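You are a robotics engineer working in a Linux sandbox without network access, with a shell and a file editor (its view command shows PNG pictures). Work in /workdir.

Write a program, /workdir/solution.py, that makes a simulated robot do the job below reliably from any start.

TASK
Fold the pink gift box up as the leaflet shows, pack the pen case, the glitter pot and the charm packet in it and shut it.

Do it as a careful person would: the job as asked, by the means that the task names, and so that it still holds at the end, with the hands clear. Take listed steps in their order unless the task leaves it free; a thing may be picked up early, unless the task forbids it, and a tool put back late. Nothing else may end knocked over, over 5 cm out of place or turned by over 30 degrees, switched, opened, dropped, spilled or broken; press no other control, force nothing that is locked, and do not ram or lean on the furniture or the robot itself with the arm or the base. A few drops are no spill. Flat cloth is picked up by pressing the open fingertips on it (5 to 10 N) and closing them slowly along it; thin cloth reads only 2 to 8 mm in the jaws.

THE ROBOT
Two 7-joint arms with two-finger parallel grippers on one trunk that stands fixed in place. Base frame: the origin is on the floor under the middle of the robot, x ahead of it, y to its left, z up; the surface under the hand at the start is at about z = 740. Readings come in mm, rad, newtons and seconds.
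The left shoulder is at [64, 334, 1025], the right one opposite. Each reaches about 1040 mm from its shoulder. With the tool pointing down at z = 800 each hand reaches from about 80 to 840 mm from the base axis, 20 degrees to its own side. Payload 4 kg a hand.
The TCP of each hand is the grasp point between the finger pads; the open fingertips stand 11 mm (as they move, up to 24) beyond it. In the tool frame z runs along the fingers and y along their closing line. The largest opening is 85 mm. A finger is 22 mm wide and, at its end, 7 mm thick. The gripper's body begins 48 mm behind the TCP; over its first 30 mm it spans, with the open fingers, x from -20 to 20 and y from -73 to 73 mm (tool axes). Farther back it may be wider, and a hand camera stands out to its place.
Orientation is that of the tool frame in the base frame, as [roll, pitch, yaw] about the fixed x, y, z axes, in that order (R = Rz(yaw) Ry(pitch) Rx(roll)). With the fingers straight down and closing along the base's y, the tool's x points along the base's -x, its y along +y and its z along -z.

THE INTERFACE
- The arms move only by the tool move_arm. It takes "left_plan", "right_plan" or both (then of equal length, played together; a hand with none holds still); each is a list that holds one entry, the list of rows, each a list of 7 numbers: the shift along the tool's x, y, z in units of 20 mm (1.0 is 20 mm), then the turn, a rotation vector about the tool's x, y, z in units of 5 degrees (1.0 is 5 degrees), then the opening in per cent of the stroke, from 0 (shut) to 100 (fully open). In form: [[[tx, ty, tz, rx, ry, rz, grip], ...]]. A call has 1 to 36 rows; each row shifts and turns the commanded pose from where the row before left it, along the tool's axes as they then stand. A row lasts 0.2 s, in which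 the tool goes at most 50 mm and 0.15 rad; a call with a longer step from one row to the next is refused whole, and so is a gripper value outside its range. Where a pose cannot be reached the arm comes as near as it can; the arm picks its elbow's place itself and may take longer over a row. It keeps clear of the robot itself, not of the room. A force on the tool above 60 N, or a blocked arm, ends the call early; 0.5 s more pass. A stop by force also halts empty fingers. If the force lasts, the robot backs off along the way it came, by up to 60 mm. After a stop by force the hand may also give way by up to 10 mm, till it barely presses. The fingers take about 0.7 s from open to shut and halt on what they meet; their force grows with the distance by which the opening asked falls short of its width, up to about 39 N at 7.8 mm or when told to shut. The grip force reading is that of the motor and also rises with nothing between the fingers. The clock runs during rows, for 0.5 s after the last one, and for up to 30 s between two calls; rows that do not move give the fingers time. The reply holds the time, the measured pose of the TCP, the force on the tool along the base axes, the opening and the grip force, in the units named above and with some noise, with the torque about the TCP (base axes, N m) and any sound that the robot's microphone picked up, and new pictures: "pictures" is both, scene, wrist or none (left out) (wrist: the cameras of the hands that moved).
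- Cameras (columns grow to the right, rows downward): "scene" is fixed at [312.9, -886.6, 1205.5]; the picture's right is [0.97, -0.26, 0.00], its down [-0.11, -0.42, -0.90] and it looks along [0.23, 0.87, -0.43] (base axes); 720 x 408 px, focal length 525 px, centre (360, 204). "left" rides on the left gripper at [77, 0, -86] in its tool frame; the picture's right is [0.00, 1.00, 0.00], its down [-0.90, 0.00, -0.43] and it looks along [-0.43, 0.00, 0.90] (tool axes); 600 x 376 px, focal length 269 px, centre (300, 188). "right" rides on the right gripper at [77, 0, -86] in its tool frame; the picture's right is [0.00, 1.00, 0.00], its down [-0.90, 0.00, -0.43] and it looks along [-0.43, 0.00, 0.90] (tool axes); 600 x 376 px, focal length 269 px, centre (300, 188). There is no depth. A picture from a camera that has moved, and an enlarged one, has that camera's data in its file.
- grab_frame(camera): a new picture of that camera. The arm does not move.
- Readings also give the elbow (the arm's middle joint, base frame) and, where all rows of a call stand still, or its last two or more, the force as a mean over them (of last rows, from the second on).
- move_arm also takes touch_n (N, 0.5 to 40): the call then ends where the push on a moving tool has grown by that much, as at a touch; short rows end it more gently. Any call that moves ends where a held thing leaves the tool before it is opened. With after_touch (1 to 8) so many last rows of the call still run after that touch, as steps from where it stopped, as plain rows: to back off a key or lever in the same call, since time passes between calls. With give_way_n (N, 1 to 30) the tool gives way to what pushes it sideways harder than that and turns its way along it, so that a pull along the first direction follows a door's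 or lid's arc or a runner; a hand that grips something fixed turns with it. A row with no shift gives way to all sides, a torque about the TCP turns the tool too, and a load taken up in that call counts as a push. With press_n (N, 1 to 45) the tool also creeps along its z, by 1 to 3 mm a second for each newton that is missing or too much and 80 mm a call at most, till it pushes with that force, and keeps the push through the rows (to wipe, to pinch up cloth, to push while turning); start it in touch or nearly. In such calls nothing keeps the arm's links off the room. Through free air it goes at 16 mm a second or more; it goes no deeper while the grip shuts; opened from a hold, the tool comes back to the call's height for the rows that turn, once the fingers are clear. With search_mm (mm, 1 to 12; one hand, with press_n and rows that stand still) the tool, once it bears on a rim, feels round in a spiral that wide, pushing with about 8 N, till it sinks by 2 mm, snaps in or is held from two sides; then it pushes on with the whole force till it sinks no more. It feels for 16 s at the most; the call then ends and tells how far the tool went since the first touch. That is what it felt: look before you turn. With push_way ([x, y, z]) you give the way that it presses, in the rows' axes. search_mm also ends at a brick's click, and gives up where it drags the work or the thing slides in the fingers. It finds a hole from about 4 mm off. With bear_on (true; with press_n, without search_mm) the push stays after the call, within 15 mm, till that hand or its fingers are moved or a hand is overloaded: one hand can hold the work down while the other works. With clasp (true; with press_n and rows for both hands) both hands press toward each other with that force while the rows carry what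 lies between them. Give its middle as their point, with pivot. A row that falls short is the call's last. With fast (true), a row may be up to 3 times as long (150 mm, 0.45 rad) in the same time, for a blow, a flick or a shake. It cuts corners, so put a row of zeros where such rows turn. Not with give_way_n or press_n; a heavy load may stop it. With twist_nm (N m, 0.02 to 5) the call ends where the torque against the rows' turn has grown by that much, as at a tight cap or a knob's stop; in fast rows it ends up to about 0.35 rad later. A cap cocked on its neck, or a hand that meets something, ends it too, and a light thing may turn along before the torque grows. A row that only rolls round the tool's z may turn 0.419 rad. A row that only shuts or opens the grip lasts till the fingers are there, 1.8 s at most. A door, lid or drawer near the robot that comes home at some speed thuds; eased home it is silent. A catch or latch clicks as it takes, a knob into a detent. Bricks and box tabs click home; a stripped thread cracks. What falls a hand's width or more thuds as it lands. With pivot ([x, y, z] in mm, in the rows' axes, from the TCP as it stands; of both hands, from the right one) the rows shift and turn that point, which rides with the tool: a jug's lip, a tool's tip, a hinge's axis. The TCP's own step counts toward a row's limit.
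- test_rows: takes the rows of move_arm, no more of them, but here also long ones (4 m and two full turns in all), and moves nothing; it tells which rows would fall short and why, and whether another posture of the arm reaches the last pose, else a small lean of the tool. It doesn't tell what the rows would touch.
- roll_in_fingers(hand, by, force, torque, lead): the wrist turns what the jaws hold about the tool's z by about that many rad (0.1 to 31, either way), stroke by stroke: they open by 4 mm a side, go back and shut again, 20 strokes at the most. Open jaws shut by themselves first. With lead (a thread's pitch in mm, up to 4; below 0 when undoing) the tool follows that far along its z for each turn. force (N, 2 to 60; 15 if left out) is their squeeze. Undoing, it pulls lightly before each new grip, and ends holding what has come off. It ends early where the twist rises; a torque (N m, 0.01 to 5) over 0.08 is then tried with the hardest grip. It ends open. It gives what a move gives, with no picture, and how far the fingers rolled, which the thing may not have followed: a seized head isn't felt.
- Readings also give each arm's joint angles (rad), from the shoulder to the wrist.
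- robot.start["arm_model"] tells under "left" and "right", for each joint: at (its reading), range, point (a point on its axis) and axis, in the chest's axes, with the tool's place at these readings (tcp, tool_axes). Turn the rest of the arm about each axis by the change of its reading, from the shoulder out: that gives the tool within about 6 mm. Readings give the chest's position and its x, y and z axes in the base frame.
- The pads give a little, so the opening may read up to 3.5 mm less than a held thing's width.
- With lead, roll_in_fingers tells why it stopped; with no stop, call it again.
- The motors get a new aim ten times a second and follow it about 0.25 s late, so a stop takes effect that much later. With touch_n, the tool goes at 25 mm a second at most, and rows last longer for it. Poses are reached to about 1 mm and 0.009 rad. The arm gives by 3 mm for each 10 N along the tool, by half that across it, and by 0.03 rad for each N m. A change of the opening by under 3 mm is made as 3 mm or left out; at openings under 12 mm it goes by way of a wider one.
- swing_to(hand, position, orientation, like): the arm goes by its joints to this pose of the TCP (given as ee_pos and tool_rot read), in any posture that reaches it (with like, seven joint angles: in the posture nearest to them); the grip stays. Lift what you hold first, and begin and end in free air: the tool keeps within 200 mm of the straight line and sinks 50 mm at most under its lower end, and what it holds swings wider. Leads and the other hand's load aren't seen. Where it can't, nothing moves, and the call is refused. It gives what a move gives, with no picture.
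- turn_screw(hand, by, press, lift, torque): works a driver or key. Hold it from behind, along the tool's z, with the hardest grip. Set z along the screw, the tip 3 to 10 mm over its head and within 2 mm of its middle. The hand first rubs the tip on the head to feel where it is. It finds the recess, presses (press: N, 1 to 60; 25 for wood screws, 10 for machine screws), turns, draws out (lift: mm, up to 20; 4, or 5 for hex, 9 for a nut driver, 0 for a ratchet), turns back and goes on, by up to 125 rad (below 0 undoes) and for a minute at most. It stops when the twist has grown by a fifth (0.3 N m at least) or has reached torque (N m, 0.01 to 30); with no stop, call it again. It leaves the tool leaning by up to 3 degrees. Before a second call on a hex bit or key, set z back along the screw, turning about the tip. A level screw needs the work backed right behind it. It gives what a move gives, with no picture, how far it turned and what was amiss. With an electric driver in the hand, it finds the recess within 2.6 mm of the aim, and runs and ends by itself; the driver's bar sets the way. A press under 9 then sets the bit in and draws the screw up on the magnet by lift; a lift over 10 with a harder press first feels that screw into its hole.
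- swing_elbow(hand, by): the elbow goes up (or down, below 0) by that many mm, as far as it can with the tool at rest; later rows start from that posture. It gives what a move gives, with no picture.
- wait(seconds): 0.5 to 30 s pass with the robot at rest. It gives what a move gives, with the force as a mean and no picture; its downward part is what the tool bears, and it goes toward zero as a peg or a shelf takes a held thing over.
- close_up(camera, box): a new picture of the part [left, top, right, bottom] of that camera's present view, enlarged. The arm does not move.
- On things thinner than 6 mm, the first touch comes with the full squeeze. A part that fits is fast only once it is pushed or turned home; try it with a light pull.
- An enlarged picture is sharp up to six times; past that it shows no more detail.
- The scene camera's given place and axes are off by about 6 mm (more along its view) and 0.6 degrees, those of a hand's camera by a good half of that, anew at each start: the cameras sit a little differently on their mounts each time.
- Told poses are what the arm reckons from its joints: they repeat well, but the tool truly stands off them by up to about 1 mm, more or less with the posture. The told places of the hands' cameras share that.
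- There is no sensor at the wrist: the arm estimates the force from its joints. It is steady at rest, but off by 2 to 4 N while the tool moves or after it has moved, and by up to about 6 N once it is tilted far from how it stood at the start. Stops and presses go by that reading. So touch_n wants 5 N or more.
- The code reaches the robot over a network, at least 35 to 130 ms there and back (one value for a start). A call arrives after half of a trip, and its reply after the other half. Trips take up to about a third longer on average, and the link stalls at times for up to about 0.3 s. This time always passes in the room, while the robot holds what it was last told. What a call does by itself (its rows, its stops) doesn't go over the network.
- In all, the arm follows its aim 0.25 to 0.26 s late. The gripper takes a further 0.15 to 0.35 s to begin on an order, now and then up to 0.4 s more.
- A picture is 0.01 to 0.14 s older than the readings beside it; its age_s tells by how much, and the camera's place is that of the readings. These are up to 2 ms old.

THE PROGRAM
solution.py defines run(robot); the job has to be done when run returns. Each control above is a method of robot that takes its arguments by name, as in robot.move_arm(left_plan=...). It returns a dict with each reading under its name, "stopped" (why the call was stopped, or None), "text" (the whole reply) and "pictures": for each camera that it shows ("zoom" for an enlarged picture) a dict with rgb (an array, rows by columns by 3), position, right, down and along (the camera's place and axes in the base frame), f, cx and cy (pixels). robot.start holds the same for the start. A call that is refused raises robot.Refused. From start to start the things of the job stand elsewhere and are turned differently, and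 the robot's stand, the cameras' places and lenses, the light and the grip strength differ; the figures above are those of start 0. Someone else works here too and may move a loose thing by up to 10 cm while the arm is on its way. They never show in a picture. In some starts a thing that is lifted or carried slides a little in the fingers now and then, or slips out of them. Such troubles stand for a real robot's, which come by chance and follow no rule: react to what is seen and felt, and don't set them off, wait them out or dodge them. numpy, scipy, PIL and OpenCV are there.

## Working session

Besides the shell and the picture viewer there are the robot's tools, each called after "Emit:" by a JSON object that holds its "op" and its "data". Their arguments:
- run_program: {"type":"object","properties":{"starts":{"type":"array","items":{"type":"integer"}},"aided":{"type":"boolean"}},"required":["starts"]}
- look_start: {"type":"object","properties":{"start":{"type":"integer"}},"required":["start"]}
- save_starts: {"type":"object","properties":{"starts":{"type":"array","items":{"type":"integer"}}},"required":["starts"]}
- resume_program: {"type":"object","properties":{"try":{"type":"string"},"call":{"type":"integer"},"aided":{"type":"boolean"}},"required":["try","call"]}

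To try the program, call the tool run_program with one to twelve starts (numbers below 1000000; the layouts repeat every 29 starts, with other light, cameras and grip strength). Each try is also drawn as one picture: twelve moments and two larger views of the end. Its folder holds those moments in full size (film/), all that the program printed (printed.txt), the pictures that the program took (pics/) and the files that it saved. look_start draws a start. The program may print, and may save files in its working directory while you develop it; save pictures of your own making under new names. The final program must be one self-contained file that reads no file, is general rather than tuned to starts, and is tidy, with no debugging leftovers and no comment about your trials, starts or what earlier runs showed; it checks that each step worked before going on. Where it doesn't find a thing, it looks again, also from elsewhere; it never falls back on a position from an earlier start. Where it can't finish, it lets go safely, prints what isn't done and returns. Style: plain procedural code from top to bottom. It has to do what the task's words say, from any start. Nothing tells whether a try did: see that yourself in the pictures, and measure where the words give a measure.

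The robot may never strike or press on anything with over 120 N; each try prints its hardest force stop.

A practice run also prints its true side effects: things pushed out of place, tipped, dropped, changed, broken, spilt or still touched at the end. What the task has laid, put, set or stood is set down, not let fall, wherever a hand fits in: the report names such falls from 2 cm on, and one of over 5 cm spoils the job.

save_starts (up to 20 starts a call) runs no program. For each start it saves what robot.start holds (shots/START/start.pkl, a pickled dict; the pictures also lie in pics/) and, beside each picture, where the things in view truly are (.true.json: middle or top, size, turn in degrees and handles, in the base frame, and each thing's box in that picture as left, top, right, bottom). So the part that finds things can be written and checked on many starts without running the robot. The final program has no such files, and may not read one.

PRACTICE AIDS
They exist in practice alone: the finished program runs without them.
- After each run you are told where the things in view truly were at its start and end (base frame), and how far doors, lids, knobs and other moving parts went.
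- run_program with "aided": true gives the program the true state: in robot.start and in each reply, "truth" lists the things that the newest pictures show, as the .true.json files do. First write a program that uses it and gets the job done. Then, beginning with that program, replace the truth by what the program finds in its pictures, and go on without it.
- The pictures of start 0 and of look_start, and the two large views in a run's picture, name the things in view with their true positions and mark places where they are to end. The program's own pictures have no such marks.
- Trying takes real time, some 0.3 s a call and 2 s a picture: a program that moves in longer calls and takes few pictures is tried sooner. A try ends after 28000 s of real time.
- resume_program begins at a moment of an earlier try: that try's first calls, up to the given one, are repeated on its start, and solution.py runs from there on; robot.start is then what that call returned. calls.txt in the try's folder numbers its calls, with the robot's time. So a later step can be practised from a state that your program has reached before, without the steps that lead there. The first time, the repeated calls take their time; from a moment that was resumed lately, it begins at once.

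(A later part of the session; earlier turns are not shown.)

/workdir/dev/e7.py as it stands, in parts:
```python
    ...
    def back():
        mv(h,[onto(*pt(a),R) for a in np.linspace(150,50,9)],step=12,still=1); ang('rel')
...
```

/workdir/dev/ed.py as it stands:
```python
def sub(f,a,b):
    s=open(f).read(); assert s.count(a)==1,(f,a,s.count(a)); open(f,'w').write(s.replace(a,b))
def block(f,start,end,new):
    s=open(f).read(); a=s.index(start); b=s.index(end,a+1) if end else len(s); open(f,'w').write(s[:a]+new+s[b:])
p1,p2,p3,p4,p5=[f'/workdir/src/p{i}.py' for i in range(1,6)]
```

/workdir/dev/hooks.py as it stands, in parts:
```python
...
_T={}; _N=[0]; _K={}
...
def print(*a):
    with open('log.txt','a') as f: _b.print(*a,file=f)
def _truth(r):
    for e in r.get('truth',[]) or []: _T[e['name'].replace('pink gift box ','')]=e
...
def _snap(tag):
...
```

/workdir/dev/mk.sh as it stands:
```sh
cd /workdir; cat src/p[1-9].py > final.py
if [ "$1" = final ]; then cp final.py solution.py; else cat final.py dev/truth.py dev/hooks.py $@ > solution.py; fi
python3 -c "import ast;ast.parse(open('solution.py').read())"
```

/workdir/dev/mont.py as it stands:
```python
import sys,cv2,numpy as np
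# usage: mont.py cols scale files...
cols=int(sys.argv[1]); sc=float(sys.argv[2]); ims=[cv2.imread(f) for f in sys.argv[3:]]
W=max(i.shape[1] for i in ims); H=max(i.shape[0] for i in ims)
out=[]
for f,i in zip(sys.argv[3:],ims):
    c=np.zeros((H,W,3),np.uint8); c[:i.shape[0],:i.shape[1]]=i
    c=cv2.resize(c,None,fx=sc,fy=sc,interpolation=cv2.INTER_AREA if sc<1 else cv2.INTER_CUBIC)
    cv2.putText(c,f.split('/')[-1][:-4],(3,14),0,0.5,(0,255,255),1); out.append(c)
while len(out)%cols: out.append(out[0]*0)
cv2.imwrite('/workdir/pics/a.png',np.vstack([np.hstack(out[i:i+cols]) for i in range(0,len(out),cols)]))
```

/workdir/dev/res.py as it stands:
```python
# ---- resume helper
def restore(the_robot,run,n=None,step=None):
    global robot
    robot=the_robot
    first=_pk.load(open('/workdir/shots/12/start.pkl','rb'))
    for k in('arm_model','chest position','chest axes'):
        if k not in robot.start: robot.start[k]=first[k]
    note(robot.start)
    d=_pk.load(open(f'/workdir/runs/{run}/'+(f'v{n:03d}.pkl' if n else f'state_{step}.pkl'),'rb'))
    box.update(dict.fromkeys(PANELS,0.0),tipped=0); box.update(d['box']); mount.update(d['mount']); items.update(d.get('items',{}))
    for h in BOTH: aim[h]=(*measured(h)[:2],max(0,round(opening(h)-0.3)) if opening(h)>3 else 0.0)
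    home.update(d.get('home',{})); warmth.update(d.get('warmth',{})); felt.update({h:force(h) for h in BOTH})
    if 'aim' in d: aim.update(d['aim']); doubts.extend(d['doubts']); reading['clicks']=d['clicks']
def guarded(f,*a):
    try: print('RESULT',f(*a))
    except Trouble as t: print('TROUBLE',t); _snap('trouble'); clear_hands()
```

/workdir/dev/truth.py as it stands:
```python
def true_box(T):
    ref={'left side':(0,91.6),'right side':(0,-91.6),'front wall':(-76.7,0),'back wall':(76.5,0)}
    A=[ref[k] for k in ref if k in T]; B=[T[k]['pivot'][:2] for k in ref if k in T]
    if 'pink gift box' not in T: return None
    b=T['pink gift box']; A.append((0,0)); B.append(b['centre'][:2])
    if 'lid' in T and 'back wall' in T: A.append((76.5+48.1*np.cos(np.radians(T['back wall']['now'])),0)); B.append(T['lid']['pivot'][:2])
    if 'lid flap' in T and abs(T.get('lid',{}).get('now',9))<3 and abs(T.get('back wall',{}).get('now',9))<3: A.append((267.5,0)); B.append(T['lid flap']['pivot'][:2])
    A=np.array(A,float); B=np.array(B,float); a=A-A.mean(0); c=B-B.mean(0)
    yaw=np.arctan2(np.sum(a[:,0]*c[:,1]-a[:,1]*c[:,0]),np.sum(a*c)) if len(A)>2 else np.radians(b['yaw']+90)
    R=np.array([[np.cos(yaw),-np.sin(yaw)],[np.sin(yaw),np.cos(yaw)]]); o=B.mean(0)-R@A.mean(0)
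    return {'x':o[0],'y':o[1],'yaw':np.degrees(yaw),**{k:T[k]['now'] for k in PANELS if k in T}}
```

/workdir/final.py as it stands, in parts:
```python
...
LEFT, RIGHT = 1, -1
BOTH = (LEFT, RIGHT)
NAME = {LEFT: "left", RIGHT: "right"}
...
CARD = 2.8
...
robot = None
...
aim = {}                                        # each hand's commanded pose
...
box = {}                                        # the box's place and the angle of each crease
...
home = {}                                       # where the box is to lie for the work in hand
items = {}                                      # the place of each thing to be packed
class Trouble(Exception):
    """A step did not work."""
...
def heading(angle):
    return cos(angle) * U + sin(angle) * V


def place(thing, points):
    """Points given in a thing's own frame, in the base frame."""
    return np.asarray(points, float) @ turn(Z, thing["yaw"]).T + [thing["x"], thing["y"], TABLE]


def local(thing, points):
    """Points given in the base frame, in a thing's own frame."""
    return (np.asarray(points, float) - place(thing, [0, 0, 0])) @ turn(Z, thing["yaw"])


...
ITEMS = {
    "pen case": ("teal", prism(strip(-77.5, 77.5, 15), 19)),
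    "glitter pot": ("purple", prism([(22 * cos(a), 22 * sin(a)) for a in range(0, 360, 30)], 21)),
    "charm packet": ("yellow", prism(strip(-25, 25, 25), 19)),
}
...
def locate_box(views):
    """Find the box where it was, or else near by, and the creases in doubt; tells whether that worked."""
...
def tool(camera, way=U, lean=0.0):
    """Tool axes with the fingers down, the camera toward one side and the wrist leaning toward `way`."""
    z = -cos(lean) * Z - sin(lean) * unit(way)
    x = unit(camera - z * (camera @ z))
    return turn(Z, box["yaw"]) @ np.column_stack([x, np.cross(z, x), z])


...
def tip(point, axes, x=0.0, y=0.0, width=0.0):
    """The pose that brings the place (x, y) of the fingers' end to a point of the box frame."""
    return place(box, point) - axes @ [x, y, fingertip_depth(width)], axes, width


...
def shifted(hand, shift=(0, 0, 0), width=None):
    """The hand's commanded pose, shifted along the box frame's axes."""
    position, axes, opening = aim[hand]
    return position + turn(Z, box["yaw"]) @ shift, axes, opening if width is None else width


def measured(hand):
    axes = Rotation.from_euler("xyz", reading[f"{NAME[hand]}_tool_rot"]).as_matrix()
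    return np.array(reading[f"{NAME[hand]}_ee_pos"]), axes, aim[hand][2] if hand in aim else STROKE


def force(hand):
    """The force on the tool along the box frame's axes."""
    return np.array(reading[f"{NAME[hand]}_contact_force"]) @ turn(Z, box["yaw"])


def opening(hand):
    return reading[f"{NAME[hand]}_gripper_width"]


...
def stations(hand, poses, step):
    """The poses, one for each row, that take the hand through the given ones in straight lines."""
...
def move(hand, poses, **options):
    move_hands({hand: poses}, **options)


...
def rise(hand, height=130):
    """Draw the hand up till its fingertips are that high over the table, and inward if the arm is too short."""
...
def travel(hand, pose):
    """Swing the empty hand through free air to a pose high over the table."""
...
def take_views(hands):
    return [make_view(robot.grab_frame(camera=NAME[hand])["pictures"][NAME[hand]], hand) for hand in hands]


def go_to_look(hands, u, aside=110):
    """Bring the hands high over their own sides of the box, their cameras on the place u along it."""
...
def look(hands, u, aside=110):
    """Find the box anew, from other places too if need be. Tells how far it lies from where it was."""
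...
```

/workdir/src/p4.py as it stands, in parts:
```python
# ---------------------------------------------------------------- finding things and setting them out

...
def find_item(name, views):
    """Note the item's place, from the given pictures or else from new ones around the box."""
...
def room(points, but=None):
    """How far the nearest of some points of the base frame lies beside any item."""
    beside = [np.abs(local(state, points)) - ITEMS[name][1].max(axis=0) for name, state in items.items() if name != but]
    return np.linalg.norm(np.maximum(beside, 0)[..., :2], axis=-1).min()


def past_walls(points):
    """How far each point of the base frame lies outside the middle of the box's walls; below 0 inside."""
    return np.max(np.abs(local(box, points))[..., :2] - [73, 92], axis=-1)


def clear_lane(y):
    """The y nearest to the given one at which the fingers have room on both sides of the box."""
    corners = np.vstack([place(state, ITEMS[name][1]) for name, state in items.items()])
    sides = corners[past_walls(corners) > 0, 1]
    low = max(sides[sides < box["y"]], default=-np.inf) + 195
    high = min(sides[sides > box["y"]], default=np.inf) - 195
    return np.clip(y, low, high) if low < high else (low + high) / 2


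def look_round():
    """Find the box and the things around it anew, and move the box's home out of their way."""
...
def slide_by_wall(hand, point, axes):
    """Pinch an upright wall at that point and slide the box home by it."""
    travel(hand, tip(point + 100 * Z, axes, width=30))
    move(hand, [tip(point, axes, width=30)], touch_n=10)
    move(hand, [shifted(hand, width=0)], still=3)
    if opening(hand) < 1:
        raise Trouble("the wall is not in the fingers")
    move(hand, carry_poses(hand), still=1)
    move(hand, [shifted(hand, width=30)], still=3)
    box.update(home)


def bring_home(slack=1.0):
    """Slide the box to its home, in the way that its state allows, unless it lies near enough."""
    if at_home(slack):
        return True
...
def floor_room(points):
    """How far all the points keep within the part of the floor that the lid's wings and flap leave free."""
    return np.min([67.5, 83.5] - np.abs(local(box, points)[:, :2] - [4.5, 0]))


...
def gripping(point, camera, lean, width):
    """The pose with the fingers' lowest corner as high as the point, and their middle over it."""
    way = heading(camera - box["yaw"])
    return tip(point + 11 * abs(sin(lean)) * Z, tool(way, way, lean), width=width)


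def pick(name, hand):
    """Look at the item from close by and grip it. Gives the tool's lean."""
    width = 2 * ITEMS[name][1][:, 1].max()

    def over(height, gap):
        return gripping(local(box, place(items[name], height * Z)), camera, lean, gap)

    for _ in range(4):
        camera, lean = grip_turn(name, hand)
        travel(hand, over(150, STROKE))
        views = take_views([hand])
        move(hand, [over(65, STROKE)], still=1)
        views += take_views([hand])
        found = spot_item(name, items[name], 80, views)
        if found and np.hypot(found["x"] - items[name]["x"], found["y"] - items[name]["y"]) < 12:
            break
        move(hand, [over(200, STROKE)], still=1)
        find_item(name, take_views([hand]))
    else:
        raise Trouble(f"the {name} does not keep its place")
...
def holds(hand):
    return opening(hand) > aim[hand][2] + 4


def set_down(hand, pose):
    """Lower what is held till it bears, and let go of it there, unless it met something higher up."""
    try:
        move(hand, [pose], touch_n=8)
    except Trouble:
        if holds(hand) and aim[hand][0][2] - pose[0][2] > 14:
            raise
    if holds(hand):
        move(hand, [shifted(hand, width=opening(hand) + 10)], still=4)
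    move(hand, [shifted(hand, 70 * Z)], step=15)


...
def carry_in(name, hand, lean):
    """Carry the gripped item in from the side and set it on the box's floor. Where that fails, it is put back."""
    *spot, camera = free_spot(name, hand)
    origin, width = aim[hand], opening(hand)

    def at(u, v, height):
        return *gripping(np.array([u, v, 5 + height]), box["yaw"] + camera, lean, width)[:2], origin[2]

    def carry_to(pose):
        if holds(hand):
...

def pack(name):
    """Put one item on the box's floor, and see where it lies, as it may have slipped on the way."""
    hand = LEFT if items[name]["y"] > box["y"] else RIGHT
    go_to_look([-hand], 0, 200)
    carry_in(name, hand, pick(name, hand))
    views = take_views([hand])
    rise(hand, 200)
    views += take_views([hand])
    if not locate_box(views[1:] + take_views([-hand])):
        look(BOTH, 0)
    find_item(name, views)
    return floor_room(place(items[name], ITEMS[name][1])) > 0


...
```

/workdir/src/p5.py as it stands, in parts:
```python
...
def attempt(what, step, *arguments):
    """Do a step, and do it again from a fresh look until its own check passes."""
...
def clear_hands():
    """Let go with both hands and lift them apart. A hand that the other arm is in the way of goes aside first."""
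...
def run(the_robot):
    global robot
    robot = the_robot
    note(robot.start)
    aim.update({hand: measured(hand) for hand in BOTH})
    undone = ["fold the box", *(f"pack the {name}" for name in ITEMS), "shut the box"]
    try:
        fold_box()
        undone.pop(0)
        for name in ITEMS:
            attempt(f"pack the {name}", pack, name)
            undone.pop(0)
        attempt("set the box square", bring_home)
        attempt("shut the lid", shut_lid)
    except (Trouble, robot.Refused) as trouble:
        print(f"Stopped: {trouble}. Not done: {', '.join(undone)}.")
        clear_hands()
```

```bash
cd /workdir; cat > /tmp/e.py <<'EOF'
exec(open('/workdir/dev/ed.py').read())
sub(p4,'''    """The y nearest to the given one at which the fingers have room on both sides of the box."""''',
'''    """The y nearest to the given one at which the fingers have room on both sides of the box, within reach."""''')
sub(p4,"    return np.clip(y, low, high) if low < high else (low + high) / 2\n","    return np.clip(np.clip(y, low, high) if low < high else (low + high) / 2, -175, 175)\n")
sub(p4,'''    move(hand, [shifted(hand, width=30)], still=3)
    box.update(home)
''','''    move(hand, [shifted(hand, width=30)], still=3)
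    for state in items.values():
        centre = place(state, [0, 0, 0])
        if past_walls(centre) < 0:
            state["x"], state["y"], _ = place(home, local(box, centre))
    box.update(home)
''')
sub(p5,'''        attempt("set the box square", bring_home)
''','''        home.update(y=np.clip(home["y"], -110, 110))
        attempt("set the box square", bring_home)
''')
sub(p4,'''def set_down(hand, pose):
    """Lower what is held till it bears, and let go of it there, unless it met something higher up."""''',
'''def set_down(hand, pose, highest=14):
    """Lower what is held till it bears, and let go of it there, unless it met something higher up."""''')
sub(p4,"aim[hand][0][2] - pose[0][2] > 14:","aim[hand][0][2] - pose[0][2] > highest:")
block(p4,'def pack(name):','    views = take_views([hand])\n    rise(hand, 200)','''def may_lean(name):
    """Whether the item lies across a side wall or, if it is short, right beside one."""
    corners = ITEMS[name][1]
    length, width, _ = corners.max(axis=0)
    past = np.abs(local(box, place(items[name], corners))[:, 1]) - 92
    beside = abs(local(box, place(items[name], [0, 0, 0]))[0]) < 80
    return beside and max(past.min(), -past.max()) < (-8 if length > width else 6)


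def lay_flat(name, hand):
    """Grip an item that leans on a side wall by its lower part, and turn it level on the table beside the box."""
    length, width, _ = ITEMS[name][1].max(axis=0)
    camera = box["yaw"] - hand * 90
    if len(ITEMS[name][1]) == 8:
        between = 180 if length > width else 90
        camera += (items[name]["yaw"] - camera + between / 2) % between - between / 2
    centre = place(items[name], [0, 0, 0])
    inward = 92 - abs(local(box, centre)[1])
    lean = np.copysign(25, inward)
    foot = local(box, centre + np.copysign(max(length - 35, 18 - abs(inward), 0), inward) * heading(camera))
    travel(hand, gripping(foot + 150 * Z, camera, lean, 2 * width + 20))
    move(hand, [gripping(foot + 5 * Z, camera, lean, 2 * width + 20)], touch_n=10)
    move(hand, [shifted(hand, width=10)], still=4)
    if not holds(hand):
        raise Trouble(f"the {name} is not in the fingers")
    spot = max((np.array([u, hand * (150 + 1.3 * length), 3]) for u in (20, -30, 80, 130)),
               key=lambda spot: min(room(place(box, [spot]), name), 60))
    above, down = ((*gripping(spot + up * Z, camera, 0 if length > width else -lean, opening(hand))[:2], 10)
                   for up in (80, 0))
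    move(hand, [shifted(hand, 78 * Z), above], step=25, still=1)
    items[name] = {**items[name], "x": above[0][0], "y": above[0][1]}
    set_down(hand, down, 35)


def pack(name):
    """Put one item on the box's floor, and see where it lies, as it may have slipped on the way."""
    hand = LEFT if items[name]["y"] > box["y"] else RIGHT
    go_to_look([-hand], 0, 200)
    if may_lean(name):
        lay_flat(name, hand)
    else:
        carry_in(name, hand, pick(name, hand))
''')
EOF
python3 /tmp/e.py
cat > dev/drop.py <<'EOF'
# injected drops while carrying: DROPS[name] = list of v offsets from the wall (positive = outside)
DROPS={}
_ci=carry_in
def _where(name):
    t=_T.get(name); return t and (local(box,t['centre']).round(0),round(t['yaw']-box['yaw']),t['tilt'])
def carry_in(name,hand,lean):
    if not DROPS.get(name): return _ci(name,hand,lean)
    off=DROPS[name].pop(0); pen=name=='pen case'
    camera=-hand*90*pen; w=opening(hand)
    at=lambda u,v:(*gripping(np.array([u,v,73.]),box['yaw']+camera,lean,w)[:2],10)
    move(hand,[shifted(hand,68*Z),at(20,hand*190)],step=25)
    p=at(32 if pen else -4,hand*(92+off))
    move(hand,[p],step=25,still=1)
    move(hand,[shifted(hand,width=w+12)],still=3); move(hand,[shifted(hand,width=10)],still=3)
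    items[name]={'x':p[0][0],'y':p[0][1],'yaw':box['yaw']+camera}
    _snap('dropped'); r=robot.grab_frame(camera=NAME[hand]); _truth(r); print('DROPPED',name,off,'->',_where(name))
_lf=lay_flat
def lay_flat(name,hand):
    print('LAY',name,local(box,place(items[name],[0,0,0])).round(0),round(items[name]['yaw']),'true',_where(name))
    _lf(name,hand); _snap('laid'); print('LAID',_where(name))
EOF
cat > dev/x7.py <<'EOF'
def run(r):
    global _SNAP
    _SNAP=('lay_flat',)
    restore(r,'070_start93',step='crease_one_wing_of_the_lid')
    DROPS.update({'pen case':[-12],'charm packet':[-7]})
    def go():
        for name in ('pen case','charm packet'):
            for k in range(2):
                try: print('PACK',pack(name))
                except Trouble as t: print('T',t); clear_hands(); look_round()
    guarded(go); _snap('end')
EOF
bash dev/mk.sh dev/res.py dev/drop.py dev/x7.py; sed -n '/== pack the charm/,/== set the box sq/p' runs/061_start157/log.txt | cut -c1-160
```

```text
== pack the charm packet t=979.9 ['charm packet']
  v57 charm packet (470,-329,20) err -1.6 -0.7 0.6 z=749 tilt=0
   gripped charm packet 49.3 lean 0
  v58 t=1000 n=1 ok (412,-52,-0.3) err [ 1.2 -0.1  0.2]
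   TEXT stopped in row 8 (right hand): the held thing left the tool; the commanded pose is now the measured one
  v59 t=1006 n=2 ok (411,-53,-0.3) err [-0.1 -0.2  0.1]
  v60 charm packet NONE
  v61 charm packet NONE
  v62 charm packet (397,-91,6) err -3.6 10.1 15.8 z=768 tilt=90
== set the box square t=1014.7 []
```

Emit:
{"op": "resume_program", "data": {"try": "070_start93", "call": 217, "aided": true}}

```text
start 93: the program ran to its end; ended at 692 s after 91 calls; force stops 0; side effects: charm packet was let fall 4 cm into its place; picture: runs/078_start93/film.png
truly, at the start (base frame, mm): pink gift box middle [594.0, 44.0, 741.0], turned -114.0 degrees; pen case middle [573.0, 338.0, 749.0], turned -44.0 degrees; pink gift box inside top [595.0, 43.0, 743.0], turned -114.0 degrees; glitter pot middle [467.0, -228.0, 750.0], turned -118.0 degrees; charm packet middle [594.0, -262.0, 749.0], turned -88.0 degrees; pink gift box left front ear middle [546.0, 191.0, 741.0], turned to -0.0 degrees (shut 90.0, open 0.0); pink gift box wall top middle [476.0, 95.0, 741.0], turned to -0.0 degrees (shut 90.0, open 0.0); pink gift box front wall middle [501.0, 84.0, 741.0], turned to -0.0 degrees (shut 90.0, open 0.0); pink gift box inner wall middle [451.0, 106.0, 741.0], turned to 0.0 degrees (shut 90.0, open 0.0); pink gift box left side middle [640.0, 150.0, 741.0], turned to 0.0 degrees (shut 90.0, open 0.0); pink gift box right front ear middle [453.0, -21.0, 741.0], turned to -0.0 degrees (shut 90.0, open 0.0); pink gift box left back ear middle [732.0, 110.0, 741.0], turned to 0.0 degrees (shut 90.0, open 0.0); pink gift box right side middle [547.0, -62.0, 741.0], turned to 0.0 degrees (shut 90.0, open 0.0); pink gift box back wall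 middle [686.0, 4.0, 741.0], turned to -0.0 degrees (shut 90.0, open 0.0); pink gift box right back ear middle [639.0, -102.0, 741.0], turned to 0.0 degrees (shut 90.0, open 0.0); pink gift box right lid wing middle [734.0, -132.0, 741.0], turned to 0.0 degrees (shut 90.0, open 0.0)
truly, at the end (base frame, mm): pink gift box middle [427.0, 44.0, 741.0], turned -90.0 degrees; pen case middle [471.0, 46.0, 752.0], turned 0.0 degrees; pink gift box inside top [429.0, 44.0, 743.0], turned -90.0 degrees; glitter pot middle [467.0, -228.0, 750.0], turned -118.0 degrees; charm packet middle [424.0, -32.0, 767.0], turned -5.0 degrees; pink gift box right side middle [427.0, -47.0, 766.0], turned to 91.5 degrees (shut 90.0, open 0.0); pink gift box left side middle [427.0, 135.0, 766.0], turned to 91.4 degrees (shut 90.0, open 0.0); pink gift box wall top middle [354.0, 44.0, 789.0], turned to 92.4 degrees (shut 90.0, open 0.0); pink gift box right back ear middle [499.0, -20.0, 765.0], turned to 93.4 degrees (shut 90.0, open 0.0); pink gift box left back ear middle [499.0, 108.0, 765.0], turned to 93.1 degrees (shut 90.0, open 0.0); pink gift box inner wall middle [357.0, 44.0, 766.0], turned to 86.7 degrees (shut 90.0, open 0.0); pink gift box front wall middle [350.0, 44.0, 766.0], turned to 89.4 degrees (shut 90.0, open 0.0); pink gift box back wall middle [528.0, 45.0, 742.0], turned to 0.0 degrees (shut 90.0, open 0.0); pink gift box left lid wing middle [626.0, 150.0, 742.0], turned to 0.0 degrees (shut 90.0, open 0.0); pink gift box right lid wing middle [627.0, -60.0, 742.0], turned to 0.0 degrees (shut 90.0, open 0.0); pink gift box lid middle [623.0, 45.0, 742.0], turned to -0.0 degrees (shut 90.0, open 0.0)
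truly, parts that move: pink gift box left front ear turns from 90 (shut) to 0 (open) degrees: -0 at the start, -0 to -0 on the way, -0 at the end; pink gift box wall top turns from 90 (shut) to 0 (open) degrees: -0 at the start, -0 to 92.4 on the way, 92.4 at the end; pink gift box front wall turns from 90 (shut) to 0 (open) degrees: -0 at the start, -0 to 89.4 on the way, 89.4 at the end; pink gift box inner wall turns from 90 (shut) to 0 (open) degrees: 0 at the start, 0 to 86.7 on the way, 86.7 at the end; pink gift box left side turns from 90 (shut) to 0 (open) degrees: 0 at the start, 0 to 91.4 on the way, 91.4 at the end; pink gift box right front ear turns from 90 (shut) to 0 (open) degrees: -0 at the start, -0 to 89.6 on the way, 89.6 at the end; pink gift box left back ear turns from 90 (shut) to 0 (open) degrees: 0 at the start, 0 to 93.1 on the way, 93.1 at the end; pink gift box right side turns from 90 (shut) to 0 (open) degrees: 0 at the start, 0 to 91.5 on the way, 91.5 at the end
```

```bash
cd /workdir; cat runs/078_start93/log.txt | cut -c1-180;  python3 dev/mont.py 4 1 runs/078_start93/s*.png
```

```text
  v1 pen case (572,336,46) err -0.5 -2.1 0.1 z=749 tilt=0
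   gripped pen case 28.8 lean 0
   TEXT stopped in row 10 (left hand): the held thing left the tool; the commanded pose is now the measured one
   s1 dropped t=552 0.0 -1.0 0 {'RS': 91.5, 'LS': 91.4, 'WT': 92.4, 'RBE': 93.5, 'LBE': 93.1, 'IW': 86.7, 'FW': 89.4} F [2. 3. 1.] [-0.  1. -1.] w 10.0/0
DROPPED pen case -12 -> (array([ 37., 205.,   9.]), -6, 0)
  v2 t=554 n=2 ok (426,45,-0.3) err [-1.2  0.2 -0.4] FW=91/89 WT=87/92 IW=90/87 LS=96/91 LFE=96/0 LBE=95/93 RS=96/92 RFE=97/0 RBE=98/94
  v3 pen case NONE
  v4 pen case (463,248,-96) err -0.5 -1.8 0.4 z=749 tilt=0
PACK False
  v5 pen case (464,248,-96) err -0.4 -2.0 0.4 z=749 tilt=0
   gripped pen case 28.8 lean 0
  v6 t=587 n=1 ok (427,45,-0.2) err [-0.3  0.8 -0.3]
  v7 t=600 n=2 ok (426,43,0.0) err [-0.7 -1.6 -0.1] RS=93/92 RFE=97/90
  v8 pen case (471,45,-91) err 0.9 -0.7 -0.5 z=752 tilt=0
PACK True
  v9 charm packet (592,-261,2) err -1.7 1.5 0.2 z=749 tilt=0
   gripped charm packet 46.8 lean 0
   s2 dropped t=637 1.0 1.0 0 {'RFE': 89.6} F [2. 0. 1.] [-0.  1.  1.] w 9.2/0
DROPPED charm packet -7 -> (array([ -3., -75.,  27.]), -6, 90)
  v10 t=639 n=2 ok (427,44,0.0) err [-0.2  0.  -0.1]
  v11 charm packet NONE
  v12 charm packet (416,-45,0) err -8.5 -13.2 6.4 z=767 tilt=90
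PACK False
LAY charm packet [-12. -90.   0.] 0 true (array([ -3., -76.,  27.]), -6, 90)
   s3 lay_flat:12 t=658 0.0 -0.0 0 {} F [ 2.  1. -0.] [-1. -0.  2.] w 70.4/0
T a move ended early: stopped in row 4 (right hand): the force on the tool changed by as much as was asked; the commanded pose now lies on the row's line, as far along as the tool 
   s4 trouble t=658 0.0 -0.0 0 {} F [ 2.  1. -0.] [-1. -0.  2.] w 70.4/0
  v13 t=679 n=2 ok (427,45,-0.0) err [-0.6  0.4 -0.2]
  v14 pen case (470,46,-90) err -0.5 0.2 -0.4 z=752 tilt=0
  v15 glitter pot (465,-228,0) err -1.9 -0.1 28.0 z=750 tilt=0
  v16 charm packet (422,-35,1) err -2.2 -3.4 6.3 z=767 tilt=90
   clear_lane -> 135.2
RESULT None
   s5 end t=690 0.0 -1.0 0 {} F [ 1.  1. -0.] [ 1. -0.  1.] w
```

View /workdir/pics/a.png

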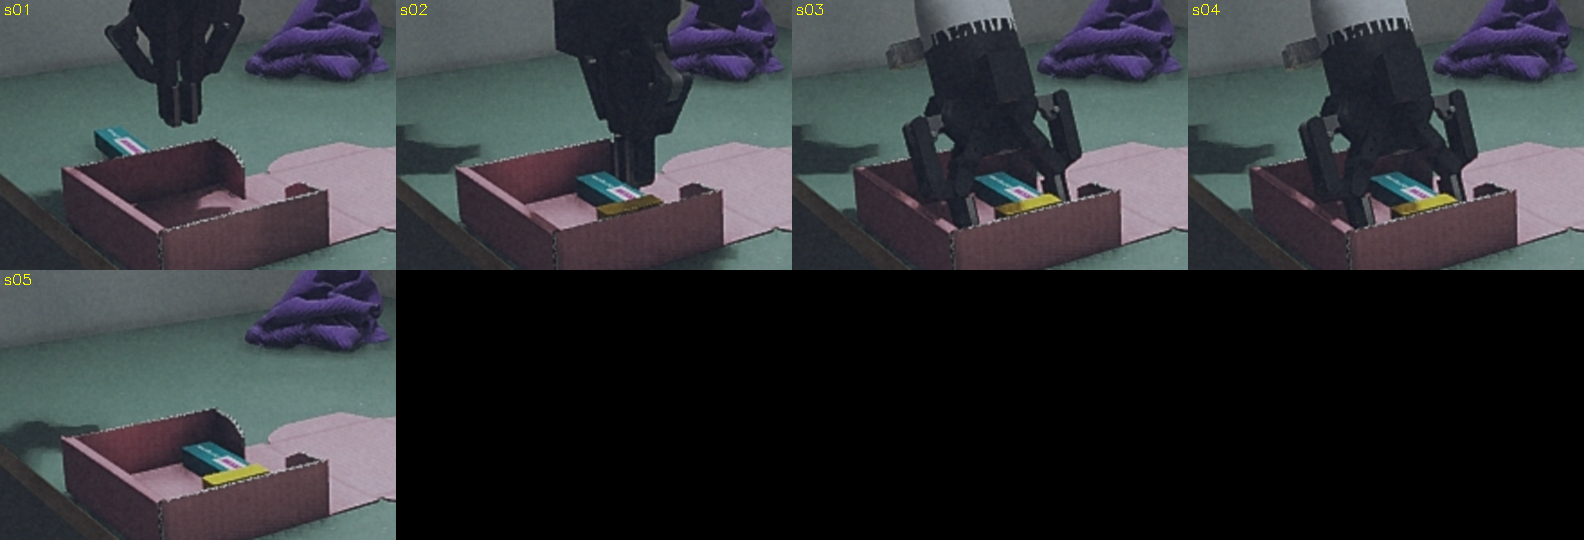

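```bash
cd /workdir; cat > /tmp/e.py <<'EOF'
exec(open('/workdir/dev/ed.py').read())
sub(p4,'''    """Carry the gripped item in from the side and set it on the box's floor. Where that fails, it is put back."""''',
'''    """Carry the gripped item in from the side and set it on the box's floor; tells whether it stayed in the fingers.

    Where something is in the way, it is put back."""''')
sub(p4,'''        if holds(hand):
            set_down(hand, at(*spot, CARD - 1.5))
    except Trouble:
''','''        if not holds(hand):
            return False
        set_down(hand, at(*spot, CARD - 1.5))
        return True
    except Trouble:
''')
block(p4,'def may_lean(name):','# ------------------------------------------------------','''def topple(name, hand):
    """Feel whether a fallen item stands on its edge, and if so draw its top away from the side wall."""
    u, v, _ = local(box, place(items[name], [0, 0, 0]))
    away = np.sign(hand * v - 92) * hand * V
    start = np.array([u, hand * 92, 0]) + max(abs(hand * v - 92), 13) * away
    travel(hand, tip(start + 130 * Z, tool(U)))
    move(hand, [tip(start + 62 * Z, tool(U))], still=2)
    try:
        move(hand, [tip(start + 33 * Z, tool(U))], touch_n=6)
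    except Trouble:
        move(hand, [shifted(hand, 36 * away)], step=4, still=2)
    rise(hand)


def lies_across(name):
    """Whether the item reaches over a side wall, and so leans on it."""
    u, v, _ = np.abs(local(box, place(items[name], ITEMS[name][1]))).T
    return u.min() < 70 and v.min() < 84 and v.max() > 100


def lay_flat(name, hand):
    """Grip a long item that leans on a side wall by its lower part, and lay it level on the table."""
    length, width, _ = ITEMS[name][1].max(axis=0)
    camera = box["yaw"] - hand * 90
    camera += (items[name]["yaw"] - camera + 90) % 180 - 90
    centre = place(items[name], [0, 0, 5])
    inward = np.sign(92 - abs(local(box, centre)[1]))
    foot = local(box, centre + inward * (length - 35) * heading(camera))
    travel(hand, gripping(foot + 150 * Z, camera, 25 * inward, 2 * width + 18))
    move(hand, [gripping(foot, camera, 25 * inward, 2 * width + 18)], touch_n=10)
    move(hand, [shifted(hand, width=10)], still=4)
    if not holds(hand):
        raise Trouble(f"the {name} is not in the fingers")
    above, down = ((*gripping(np.array([20, hand * 250, up]), camera, 0, 2 * width)[:2], 10) for up in (85, 3))
    move(hand, [shifted(hand, 78 * Z), above], step=25, still=1)
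    items[name] = {**items[name], "x": above[0][0], "y": above[0][1]}
    set_down(hand, down, 35)


def look_for(name, hand):
    """Lift the hand from where it left the item, and find the box and the item anew."""
    views = take_views([hand])
    rise(hand, 200)
    views += take_views([hand])
    if not locate_box(views[1:] + take_views([-hand])):
        look(BOTH, 0)
    find_item(name, views)


def pack(name):
    """Put one item on the box's floor, and see where it lies, as it may have slipped on the way."""
    length, width, _ = ITEMS[name][1].max(axis=0)
    hand = LEFT if items[name]["y"] > box["y"] else RIGHT
    go_to_look([-hand], 0, 200)
    if length > width and lies_across(name):
        lay_flat(name, hand)
    elif not carry_in(name, hand, pick(name, hand)) and length == width:
        look_for(name, hand)
        topple(name, hand)
    look_for(name, hand)
    return floor_room(place(items[name], ITEMS[name][1])) > 0


''')
EOF
python3 /tmp/e.py
cat >> dev/drop.py <<'EOF'
_tp=topple
def topple(name,hand):
    print('TOPPLE',name,local(box,place(items[name],[0,0,0])).round(0),'true',_where(name))
    _tp(name,hand); _snap('toppled'); r=robot.grab_frame(camera=NAME[hand]); _truth(r); print('AFTER',_where(name))
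EOF
cat > dev/x7.py <<'EOF'
def run(r):
    global _SNAP
    _SNAP=('lay_flat',)
    restore(r,'070_start93',step='crease_one_wing_of_the_lid')
    DROPS.update({'pen case':[-14,-14,14],'charm packet':[-7],'glitter pot':[-7]})
    def go():
        for name,n in (('pen case',6),('glitter pot',2),('charm packet',2)):
            for k in range(n):
                try:
                    ok=pack(name); print('PACK',ok)
                    if ok: break
                except Trouble as t: print('T',t); clear_hands(); look_round()
    guarded(go); _snap('end')
EOF
bash dev/mk.sh dev/res.py dev/drop.py dev/x7.py; python3 dev/dry.py 6
```

```text
6 (594.0, 44.0, -24.0) calls 393 {'fold_box/survey/go_to_look:-1:roll': 10, 'fold_box/fold_front/roll_inner_wall:-1:gap': 14, 'shut_lid:-1:gap': 17, 'shut_lid:1:gap': 16}
```

Emit:
{"op": "resume_program", "data": {"try": "070_start93", "call": 217, "aided": true}}

```text
start 93: the program ran to its end; ended at 864 s after 203 calls; force stops 0; side effects: glitter pot was let fall 4 cm into its place; charm packet was let fall 4 cm into its place; picture: runs/079_start93/film.png
truly, at the start (base frame, mm): pink gift box middle [594.0, 44.0, 741.0], turned -114.0 degrees; pen case middle [573.0, 338.0, 749.0], turned -44.0 degrees; pink gift box inside top [595.0, 43.0, 743.0], turned -114.0 degrees; glitter pot middle [467.0, -228.0, 750.0], turned -118.0 degrees; charm packet middle [594.0, -262.0, 749.0], turned -88.0 degrees; pink gift box left front ear middle [546.0, 191.0, 741.0], turned to -0.0 degrees (shut 90.0, open 0.0); pink gift box wall top middle [476.0, 95.0, 741.0], turned to -0.0 degrees (shut 90.0, open 0.0); pink gift box front wall middle [501.0, 84.0, 741.0], turned to -0.0 degrees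 (shut 90.0, open 0.0); pink gift box inner wall middle [451.0, 106.0, 741.0], turned to 0.0 degrees (shut 90.0, open 0.0); pink gift box left side middle [640.0, 150.0, 741.0], turned to 0.0 degrees (shut 90.0, open 0.0); pink gift box right front ear middle [453.0, -21.0, 741.0], turned to -0.0 degrees (shut 90.0, open 0.0); pink gift box left back ear middle [732.0, 110.0, 741.0], turned to 0.0 degrees (shut 90.0, open 0.0); pink gift box right side middle [547.0, -62.0, 741.0], turned to 0.0 degrees (shut 90.0, open 0.0); pink gift box back wall middle [686.0, 4.0, 741.0], turned to -0.0 degrees (shut 90.0, open 0.0); pink gift box right back ear middle [639.0, -102.0, 741.0], turned to 0.0 degrees (shut 90.0, open 0.0); pink gift box right lid wing middle [734.0, -132.0, 741.0], turned to 0.0 degrees (shut 90.0, open 0.0)
truly, at the end (base frame, mm): pink gift box middle [427.0, 44.0, 741.0], turned -90.0 degrees; pen case middle [442.0, 246.0, 749.0], turned -7.0 degrees; pink gift box inside top [429.0, 44.0, 743.0], turned -90.0 degrees; glitter pot middle [422.0, 6.0, 753.0], turned 118.0 degrees; charm packet middle [424.0, -32.0, 767.0], turned -12.0 degrees; pink gift box right side middle [427.0, -47.0, 766.0], turned to 91.5 degrees (shut 90.0, open 0.0); pink gift box left side middle [427.0, 135.0, 766.0], turned to 91.4 degrees (shut 90.0, open 0.0); pink gift box wall top middle [354.0, 44.0, 789.0], turned to 92.4 degrees (shut 90.0, open 0.0); pink gift box right back ear middle [499.0, -19.0, 765.0], turned to 93.4 degrees (shut 90.0, open 0.0); pink gift box left back ear middle [499.0, 109.0, 765.0], turned to 93.0 degrees (shut 90.0, open 0.0); pink gift box inner wall middle [357.0, 44.0, 766.0], turned to 86.8 degrees (shut 90.0, open 0.0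); pink gift box front wall middle [350.0, 44.0, 766.0], turned to 89.4 degrees (shut 90.0, open 0.0); pink gift box back wall middle [528.0, 45.0, 742.0], turned to 0.0 degrees (shut 90.0, open 0.0); pink gift box left lid wing middle [626.0, 150.0, 742.0], turned to 0.0 degrees (shut 90.0, open 0.0); pink gift box right lid wing middle [627.0, -60.0, 742.0], turned to 0.0 degrees (shut 90.0, open 0.0); pink gift box lid middle [623.0, 45.0, 742.0], turned to -0.0 degrees (shut 90.0, open 0.0)
truly, parts that move: pink gift box left front ear turns from 90 (shut) to 0 (open) degrees: -0 at the start, -0 to -0 on the way, -0 at the end; pink gift box wall top turns from 90 (shut) to 0 (open) degrees: -0 at the start, -0 to 92.4 on the way, 92.4 at the end; pink gift box front wall turns from 90 (shut) to 0 (open) degrees: -0 at the start, -0 to 89.4 on the way, 89.4 at the end; pink gift box inner wall turns from 90 (shut) to 0 (open) degrees: 0 at the start, 0 to 86.8 on the way, 86.8 at the end; pink gift box left side turns from 90 (shut) to 0 (open) degrees: 0 at the start, 0 to 91.4 on the way, 91.4 at the end; pink gift box right front ear turns from 90 (shut) to 0 (open) degrees: -0 at the start, -0 to 89.6 on the way, 89.6 at the end; pink gift box left back ear turns from 90 (shut) to 0 (open) degrees: 0 at the start, 0 to 93.1 on the way, 93 at the end; pink gift box right side turns from 90 (shut) to 0 (open) degrees: 0 at the start, 0 to 91.5 on the way, 91.5 at the end
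```

```bash
cd /workdir; grep -v " ok (" runs/079_start93/log.txt | cut -c1-160;  python3 dev/mont.py 5 0.8 runs/079_start93/s*.png
```

```text
  v1 pen case (572,336,46) err -0.7 -2.1 0.0 z=749 tilt=0
   gripped pen case 28.8 lean 0
   s1 dropped t=550 0.0 -1.0 0 {'RS': 91.5, 'LS': 91.4, 'WT': 92.4, 'RBE': 93.5, 'LBE': 93.1, 'IW': 86.7, 'FW': 89.4} F [-0.  2.  0.] [1. 2. 1.] w 9.2/0
DROPPED pen case -14 -> (array([31., 69., 49.]), 0, 29)
  v3 pen case (460,118,-92) err 1.9 4.2 -1.6 z=789 tilt=29
PACK False
LAY pen case [33. 74.  0.] -92 true (array([32., 69., 49.]), 0, 29)
   s2 lay_flat:9 t=568 1.0 -1.0 0 {} F [-1.  1.  2.] [0. 3. 2.] w 48.4/0
   s3 lay_flat:10 t=570 1.0 -1.0 0 {} F [-1.  0.  2.] [0. 3. 2.] w 28.8/44
   s4 lay_flat:14 t=574 1.0 -1.0 0 {} F [ 1. -1.  0.] [1. 2. 0.] w 28.8/44
   s5 laid t=582 1.0 -1.0 0 {} F [ 2. -0. -2.] [1. 2. 0.] w 39.2/0
LAID (array([ 22., 301.,   9.]), -1, 0)
  v5 pen case (450,344,-92) err -0.2 -1.9 -0.6 z=749 tilt=0
PACK False
  v6 pen case (450,344,-91) err -0.2 -2.5 -0.4 z=749 tilt=0
   gripped pen case 28.8 lean 0
   s6 dropped t=608 0.0 -1.0 0 {} F [0. 1. 1.] [1. 2. 1.] w 9.2/0
DROPPED pen case -14 -> (array([32., 69., 49.]), 0, 29)
  v8 pen case (462,118,-92) err 2.6 4.4 -2.0 z=789 tilt=29
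PACK False
LAY pen case [35. 74.  0.] -92 true (array([32., 70., 49.]), 0, 29)
   s7 lay_flat:9 t=626 0.0 -1.0 0 {} F [-0.  1.  2.] [-0.  2.  0.] w 48.4/0
   s8 lay_flat:10 t=629 0.0 -1.0 0 {} F [-0.  0.  2.] [-0.  2.  0.] w 29.2/44
   s9 lay_flat:14 t=632 0.0 -1.0 0 {} F [ 2.  0. -0.] [0. 2. 0.] w 28.8/44
   s10 laid t=640 0.0 -1.0 0 {} F [-0.  1. -1.] [0. 2. 0.] w 39.2/0
LAID (array([ 22., 301.,   9.]), -2, 0)
  v10 pen case (450,344,-92) err 0.2 -1.3 0.1 z=749 tilt=0
PACK False
  v11 pen case (450,343,-92) err 0.3 -2.2 0.3 z=749 tilt=0
   gripped pen case 28.8 lean 0
   s11 dropped t=667 0.0 -1.0 0 {} F [ 2.  0. -0.] [0. 1. 1.] w 9.2/0
DROPPED pen case 14 -> (array([ 34., 116.,  47.]), -2, 29)
  v13 pen case NONE
  v14 pen case (455,154,-97) err -6.2 -6.6 -4.7 z=787 tilt=29
PACK False
LAY pen case [ 28. 110.   0.] -97 true (array([ 34., 116.,  47.]), -2, 29)
   s12 lay_flat:9 t=697 1.0 -1.0 0 {} F [2. 0. 1.] [1. 0. 1.] w 48.0/0
   s13 lay_flat:10 t=700 1.0 -1.0 0 {} F [2. 0. 1.] [1. 0. 1.] w 28.8/44
   s14 lay_flat:14 t=702 1.0 -1.0 0 {} F [ 1.  0. -0.] [0. 0. 1.] w 28.8/44
   s15 laid t=710 1.0 -1.0 0 {} F [ 1. -0. -1.] [-0.  0.  1.] w 39.2/0
LAID (array([ 15., 201.,   9.]), -7, 0)
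  v16 pen case (441,243,-97) err -0.6 -3.1 -0.2 z=749 tilt=0
PACK False
  v17 glitter pot (466,-227,0) err -1.0 0.5 28.0 z=750 tilt=0
   gripped glitter pot 43.2 lean 0
   s16 dropped t=753 1.0 -1.0 0 {} F [ 1.  1. -1.] [ 2. -0.  1.] w 9.6/0
DROPPED glitter pot -7 -> (array([ -3., -71.,  25.]), -175, 88)
  v19 glitter pot (416,-32,-0) err -7.0 -6.1 -5.2 z=765 tilt=88
TOPPLE glitter pot [-11. -76.   0.] true (array([ -4., -70.,  25.]), -175, 88)
   s17 toppled t=766 0.0 -0.0 0 {'RFE': 89.6} F [ 2.  2. -0.] [-0. -1.  1.] w
AFTER (array([ -5., -38.,  13.]), 118, 180)
  v21 glitter pot (420,6,-0) err -1.5 0.3 -28.2 z=753 tilt=180
PACK True
  v22 charm packet (592,-261,2) err -1.6 1.5 0.3 z=749 tilt=0
   gripped charm packet 46.8 lean 0
   s18 dropped t=795 0.0 0.0 0 {} F [ 1. -0.  2.] [ 1. -1.  1.] w 10.8/0
DROPPED charm packet -7 -> (array([ -3., -76.,  27.]), -10, 90)
  v24 charm packet NONE
  v25 charm packet (415,-45,1) err -8.6 -13.1 11.3 z=767 tilt=90
TOPPLE charm packet [-12. -89.   0.] true (array([ -3., -76.,  27.]), -10, 90)
   s19 toppled t=812 0.0 0.0 0 {} F [ 2.  0. -0.] [0. 0. 1.] w
AFTER (array([ -3., -76.,  27.]), -11, 90)
  v27 charm packet (421,-48,0) err -3.4 -16.3 11.4 z=767 tilt=90
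PACK False
  v28 charm packet (427,-44,13) err 2.7 -12.4 24.2 z=767 tilt=90
T a move ended early: stopped in row 1 (right hand): the force on the tool changed by as much as was asked; the commanded pose now lies on the row's line, as fa
   s20 trouble t=830 0.0 0.0 0 {} F [ 2. -0.  0.] [ 0. -1.  2.] w 59.6/1
  v30 pen case (442,245,-97) err 0.2 -0.7 0.2 z=749 tilt=0
  v31 glitter pot (422,5,-0) err -0.4 -1.3 -28.2 z=753 tilt=180
  v32 charm packet (422,-44,-0) err -1.9 -12.4 11.8 z=767 tilt=90
   clear_lane -> 48.6
RESULT None
   s21 end t=862 0.0 -1.0 0 {} F [-0.  0. -0.] [-0.  0. -1.] w
```

View /workdir/pics/a.png

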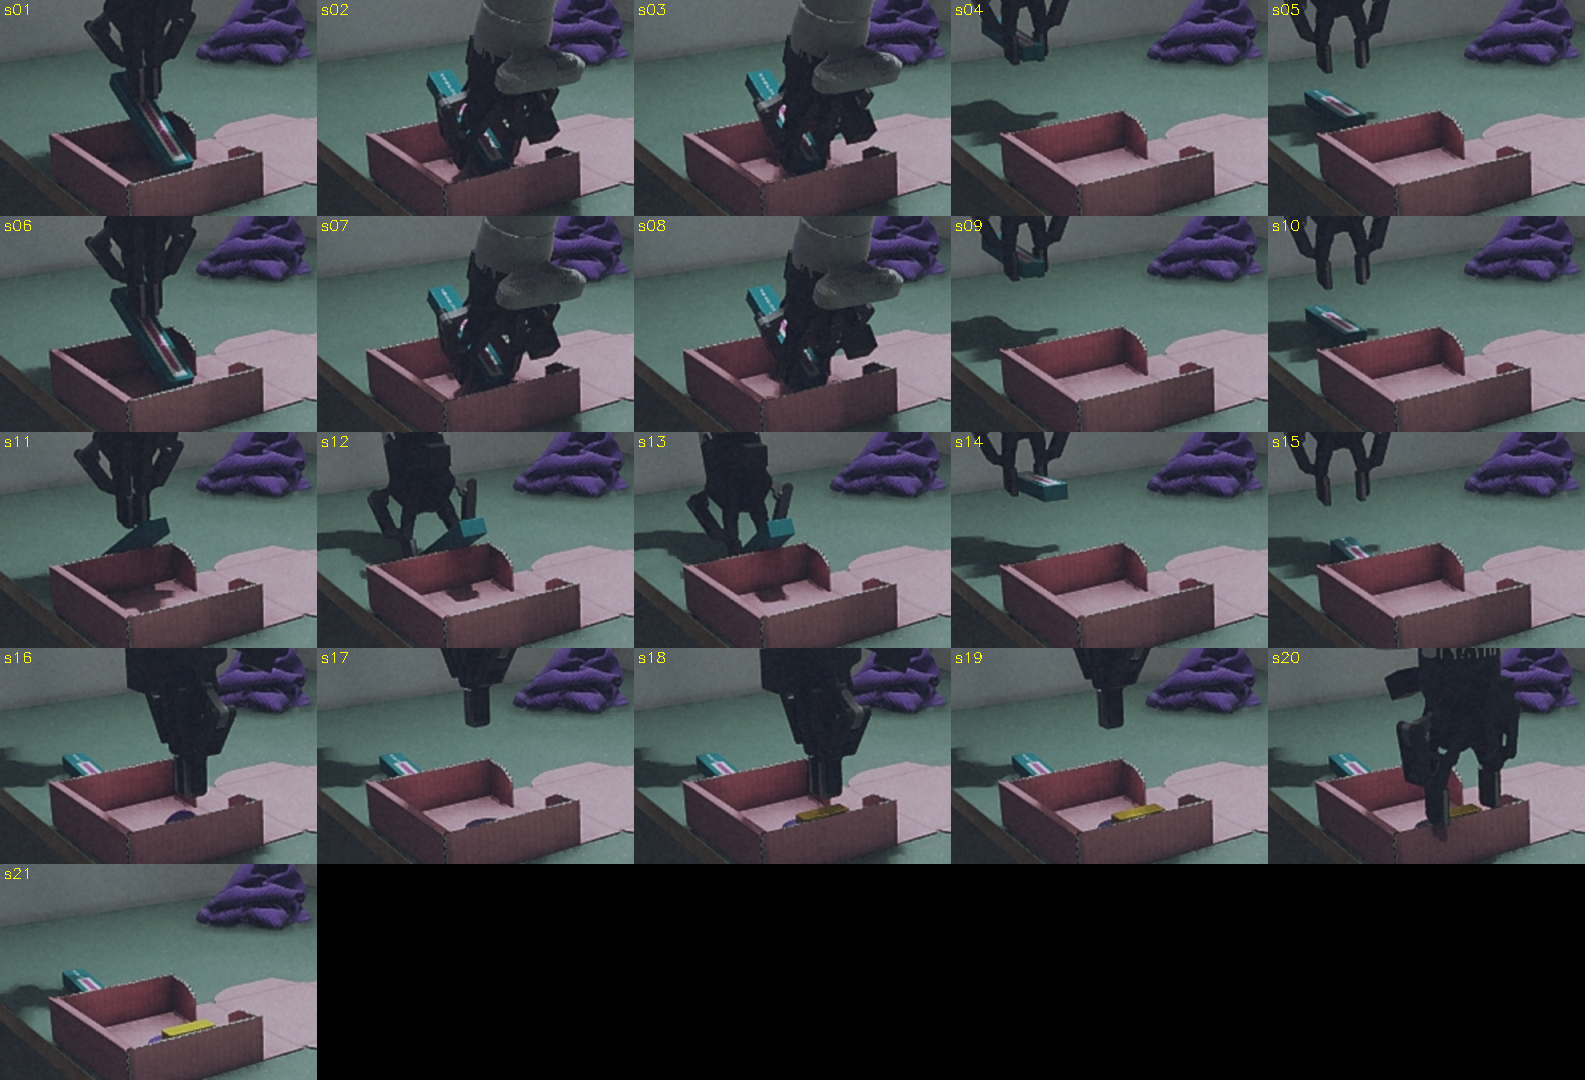

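```bash
cd /workdir; cat > /tmp/e.py <<'EOF'
exec(open('/workdir/dev/ed.py').read())
block(p4,'def topple(name, hand):','def lies_across(','''def topple(name, hand):
    """Feel whether a fallen item stands on its edge, and if so draw its top away from the side wall."""
    u, v, _ = local(box, place(items[name], [0, 0, 0]))
    travel(hand, tip([u, v, 130], tool(U)))
    for off_wall in hand * v - 92 + np.array([0, -14, 14]):
        away = np.sign(off_wall) * hand * V
        start = [u, hand * 92, 0] + max(abs(off_wall), 13) * away
        move(hand, [shifted(hand, 30 * Z), tip(start + 62 * Z, tool(U))], still=2)
        try:
            move(hand, [tip(start + 33 * Z, tool(U))], touch_n=6)
        except Trouble:
            move(hand, [shifted(hand, shift - 2 * Z) for shift in (0, 20 * away, 42 * away - 9 * Z)], step=3)
            break
    rise(hand)


''')
sub(p4,'''    if length > width and lies_across(name):
        lay_flat(name, hand)
''','''    if lies_across(name):
        (lay_flat if length > width else topple)(name, hand)
''')
EOF
python3 /tmp/e.py
cat > dev/x7.py <<'EOF'
_mv=move
def move(hand,poses,**k):
    if k.get('step')==3 and len(poses)==3:
        print('  at touch',local(box,measured(hand)[0]).round(1),local(box,aim[hand][0]).round(1),force(hand))
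        path=stations(hand,poses,3)
        for i in range(0,len(path),4):
            _mv(hand,path[i:i+4],step=3.1); _snap('drag'); r=robot.grab_frame(camera=NAME[-hand]); _truth(r)
            print('  drag',local(box,measured(hand)[0]).round(1),force(hand),_where('charm packet'))
    else: _mv(hand,poses,**k)
def run(r):
    restore(r,'070_start93',step='crease_one_wing_of_the_lid')
    DROPS.update({'charm packet':[6,-7]})
    def go():
        for name,n in (('charm packet',3),):
            for k in range(n):
                try:
                    ok=pack(name); print('PACK',ok)
                    if ok: break
                except Trouble as t: print('T',t); clear_hands(); look_round()
    guarded(go); _snap('end')
EOF
bash dev/mk.sh dev/res.py dev/drop.py dev/x7.py
```

```text
(no output)
```

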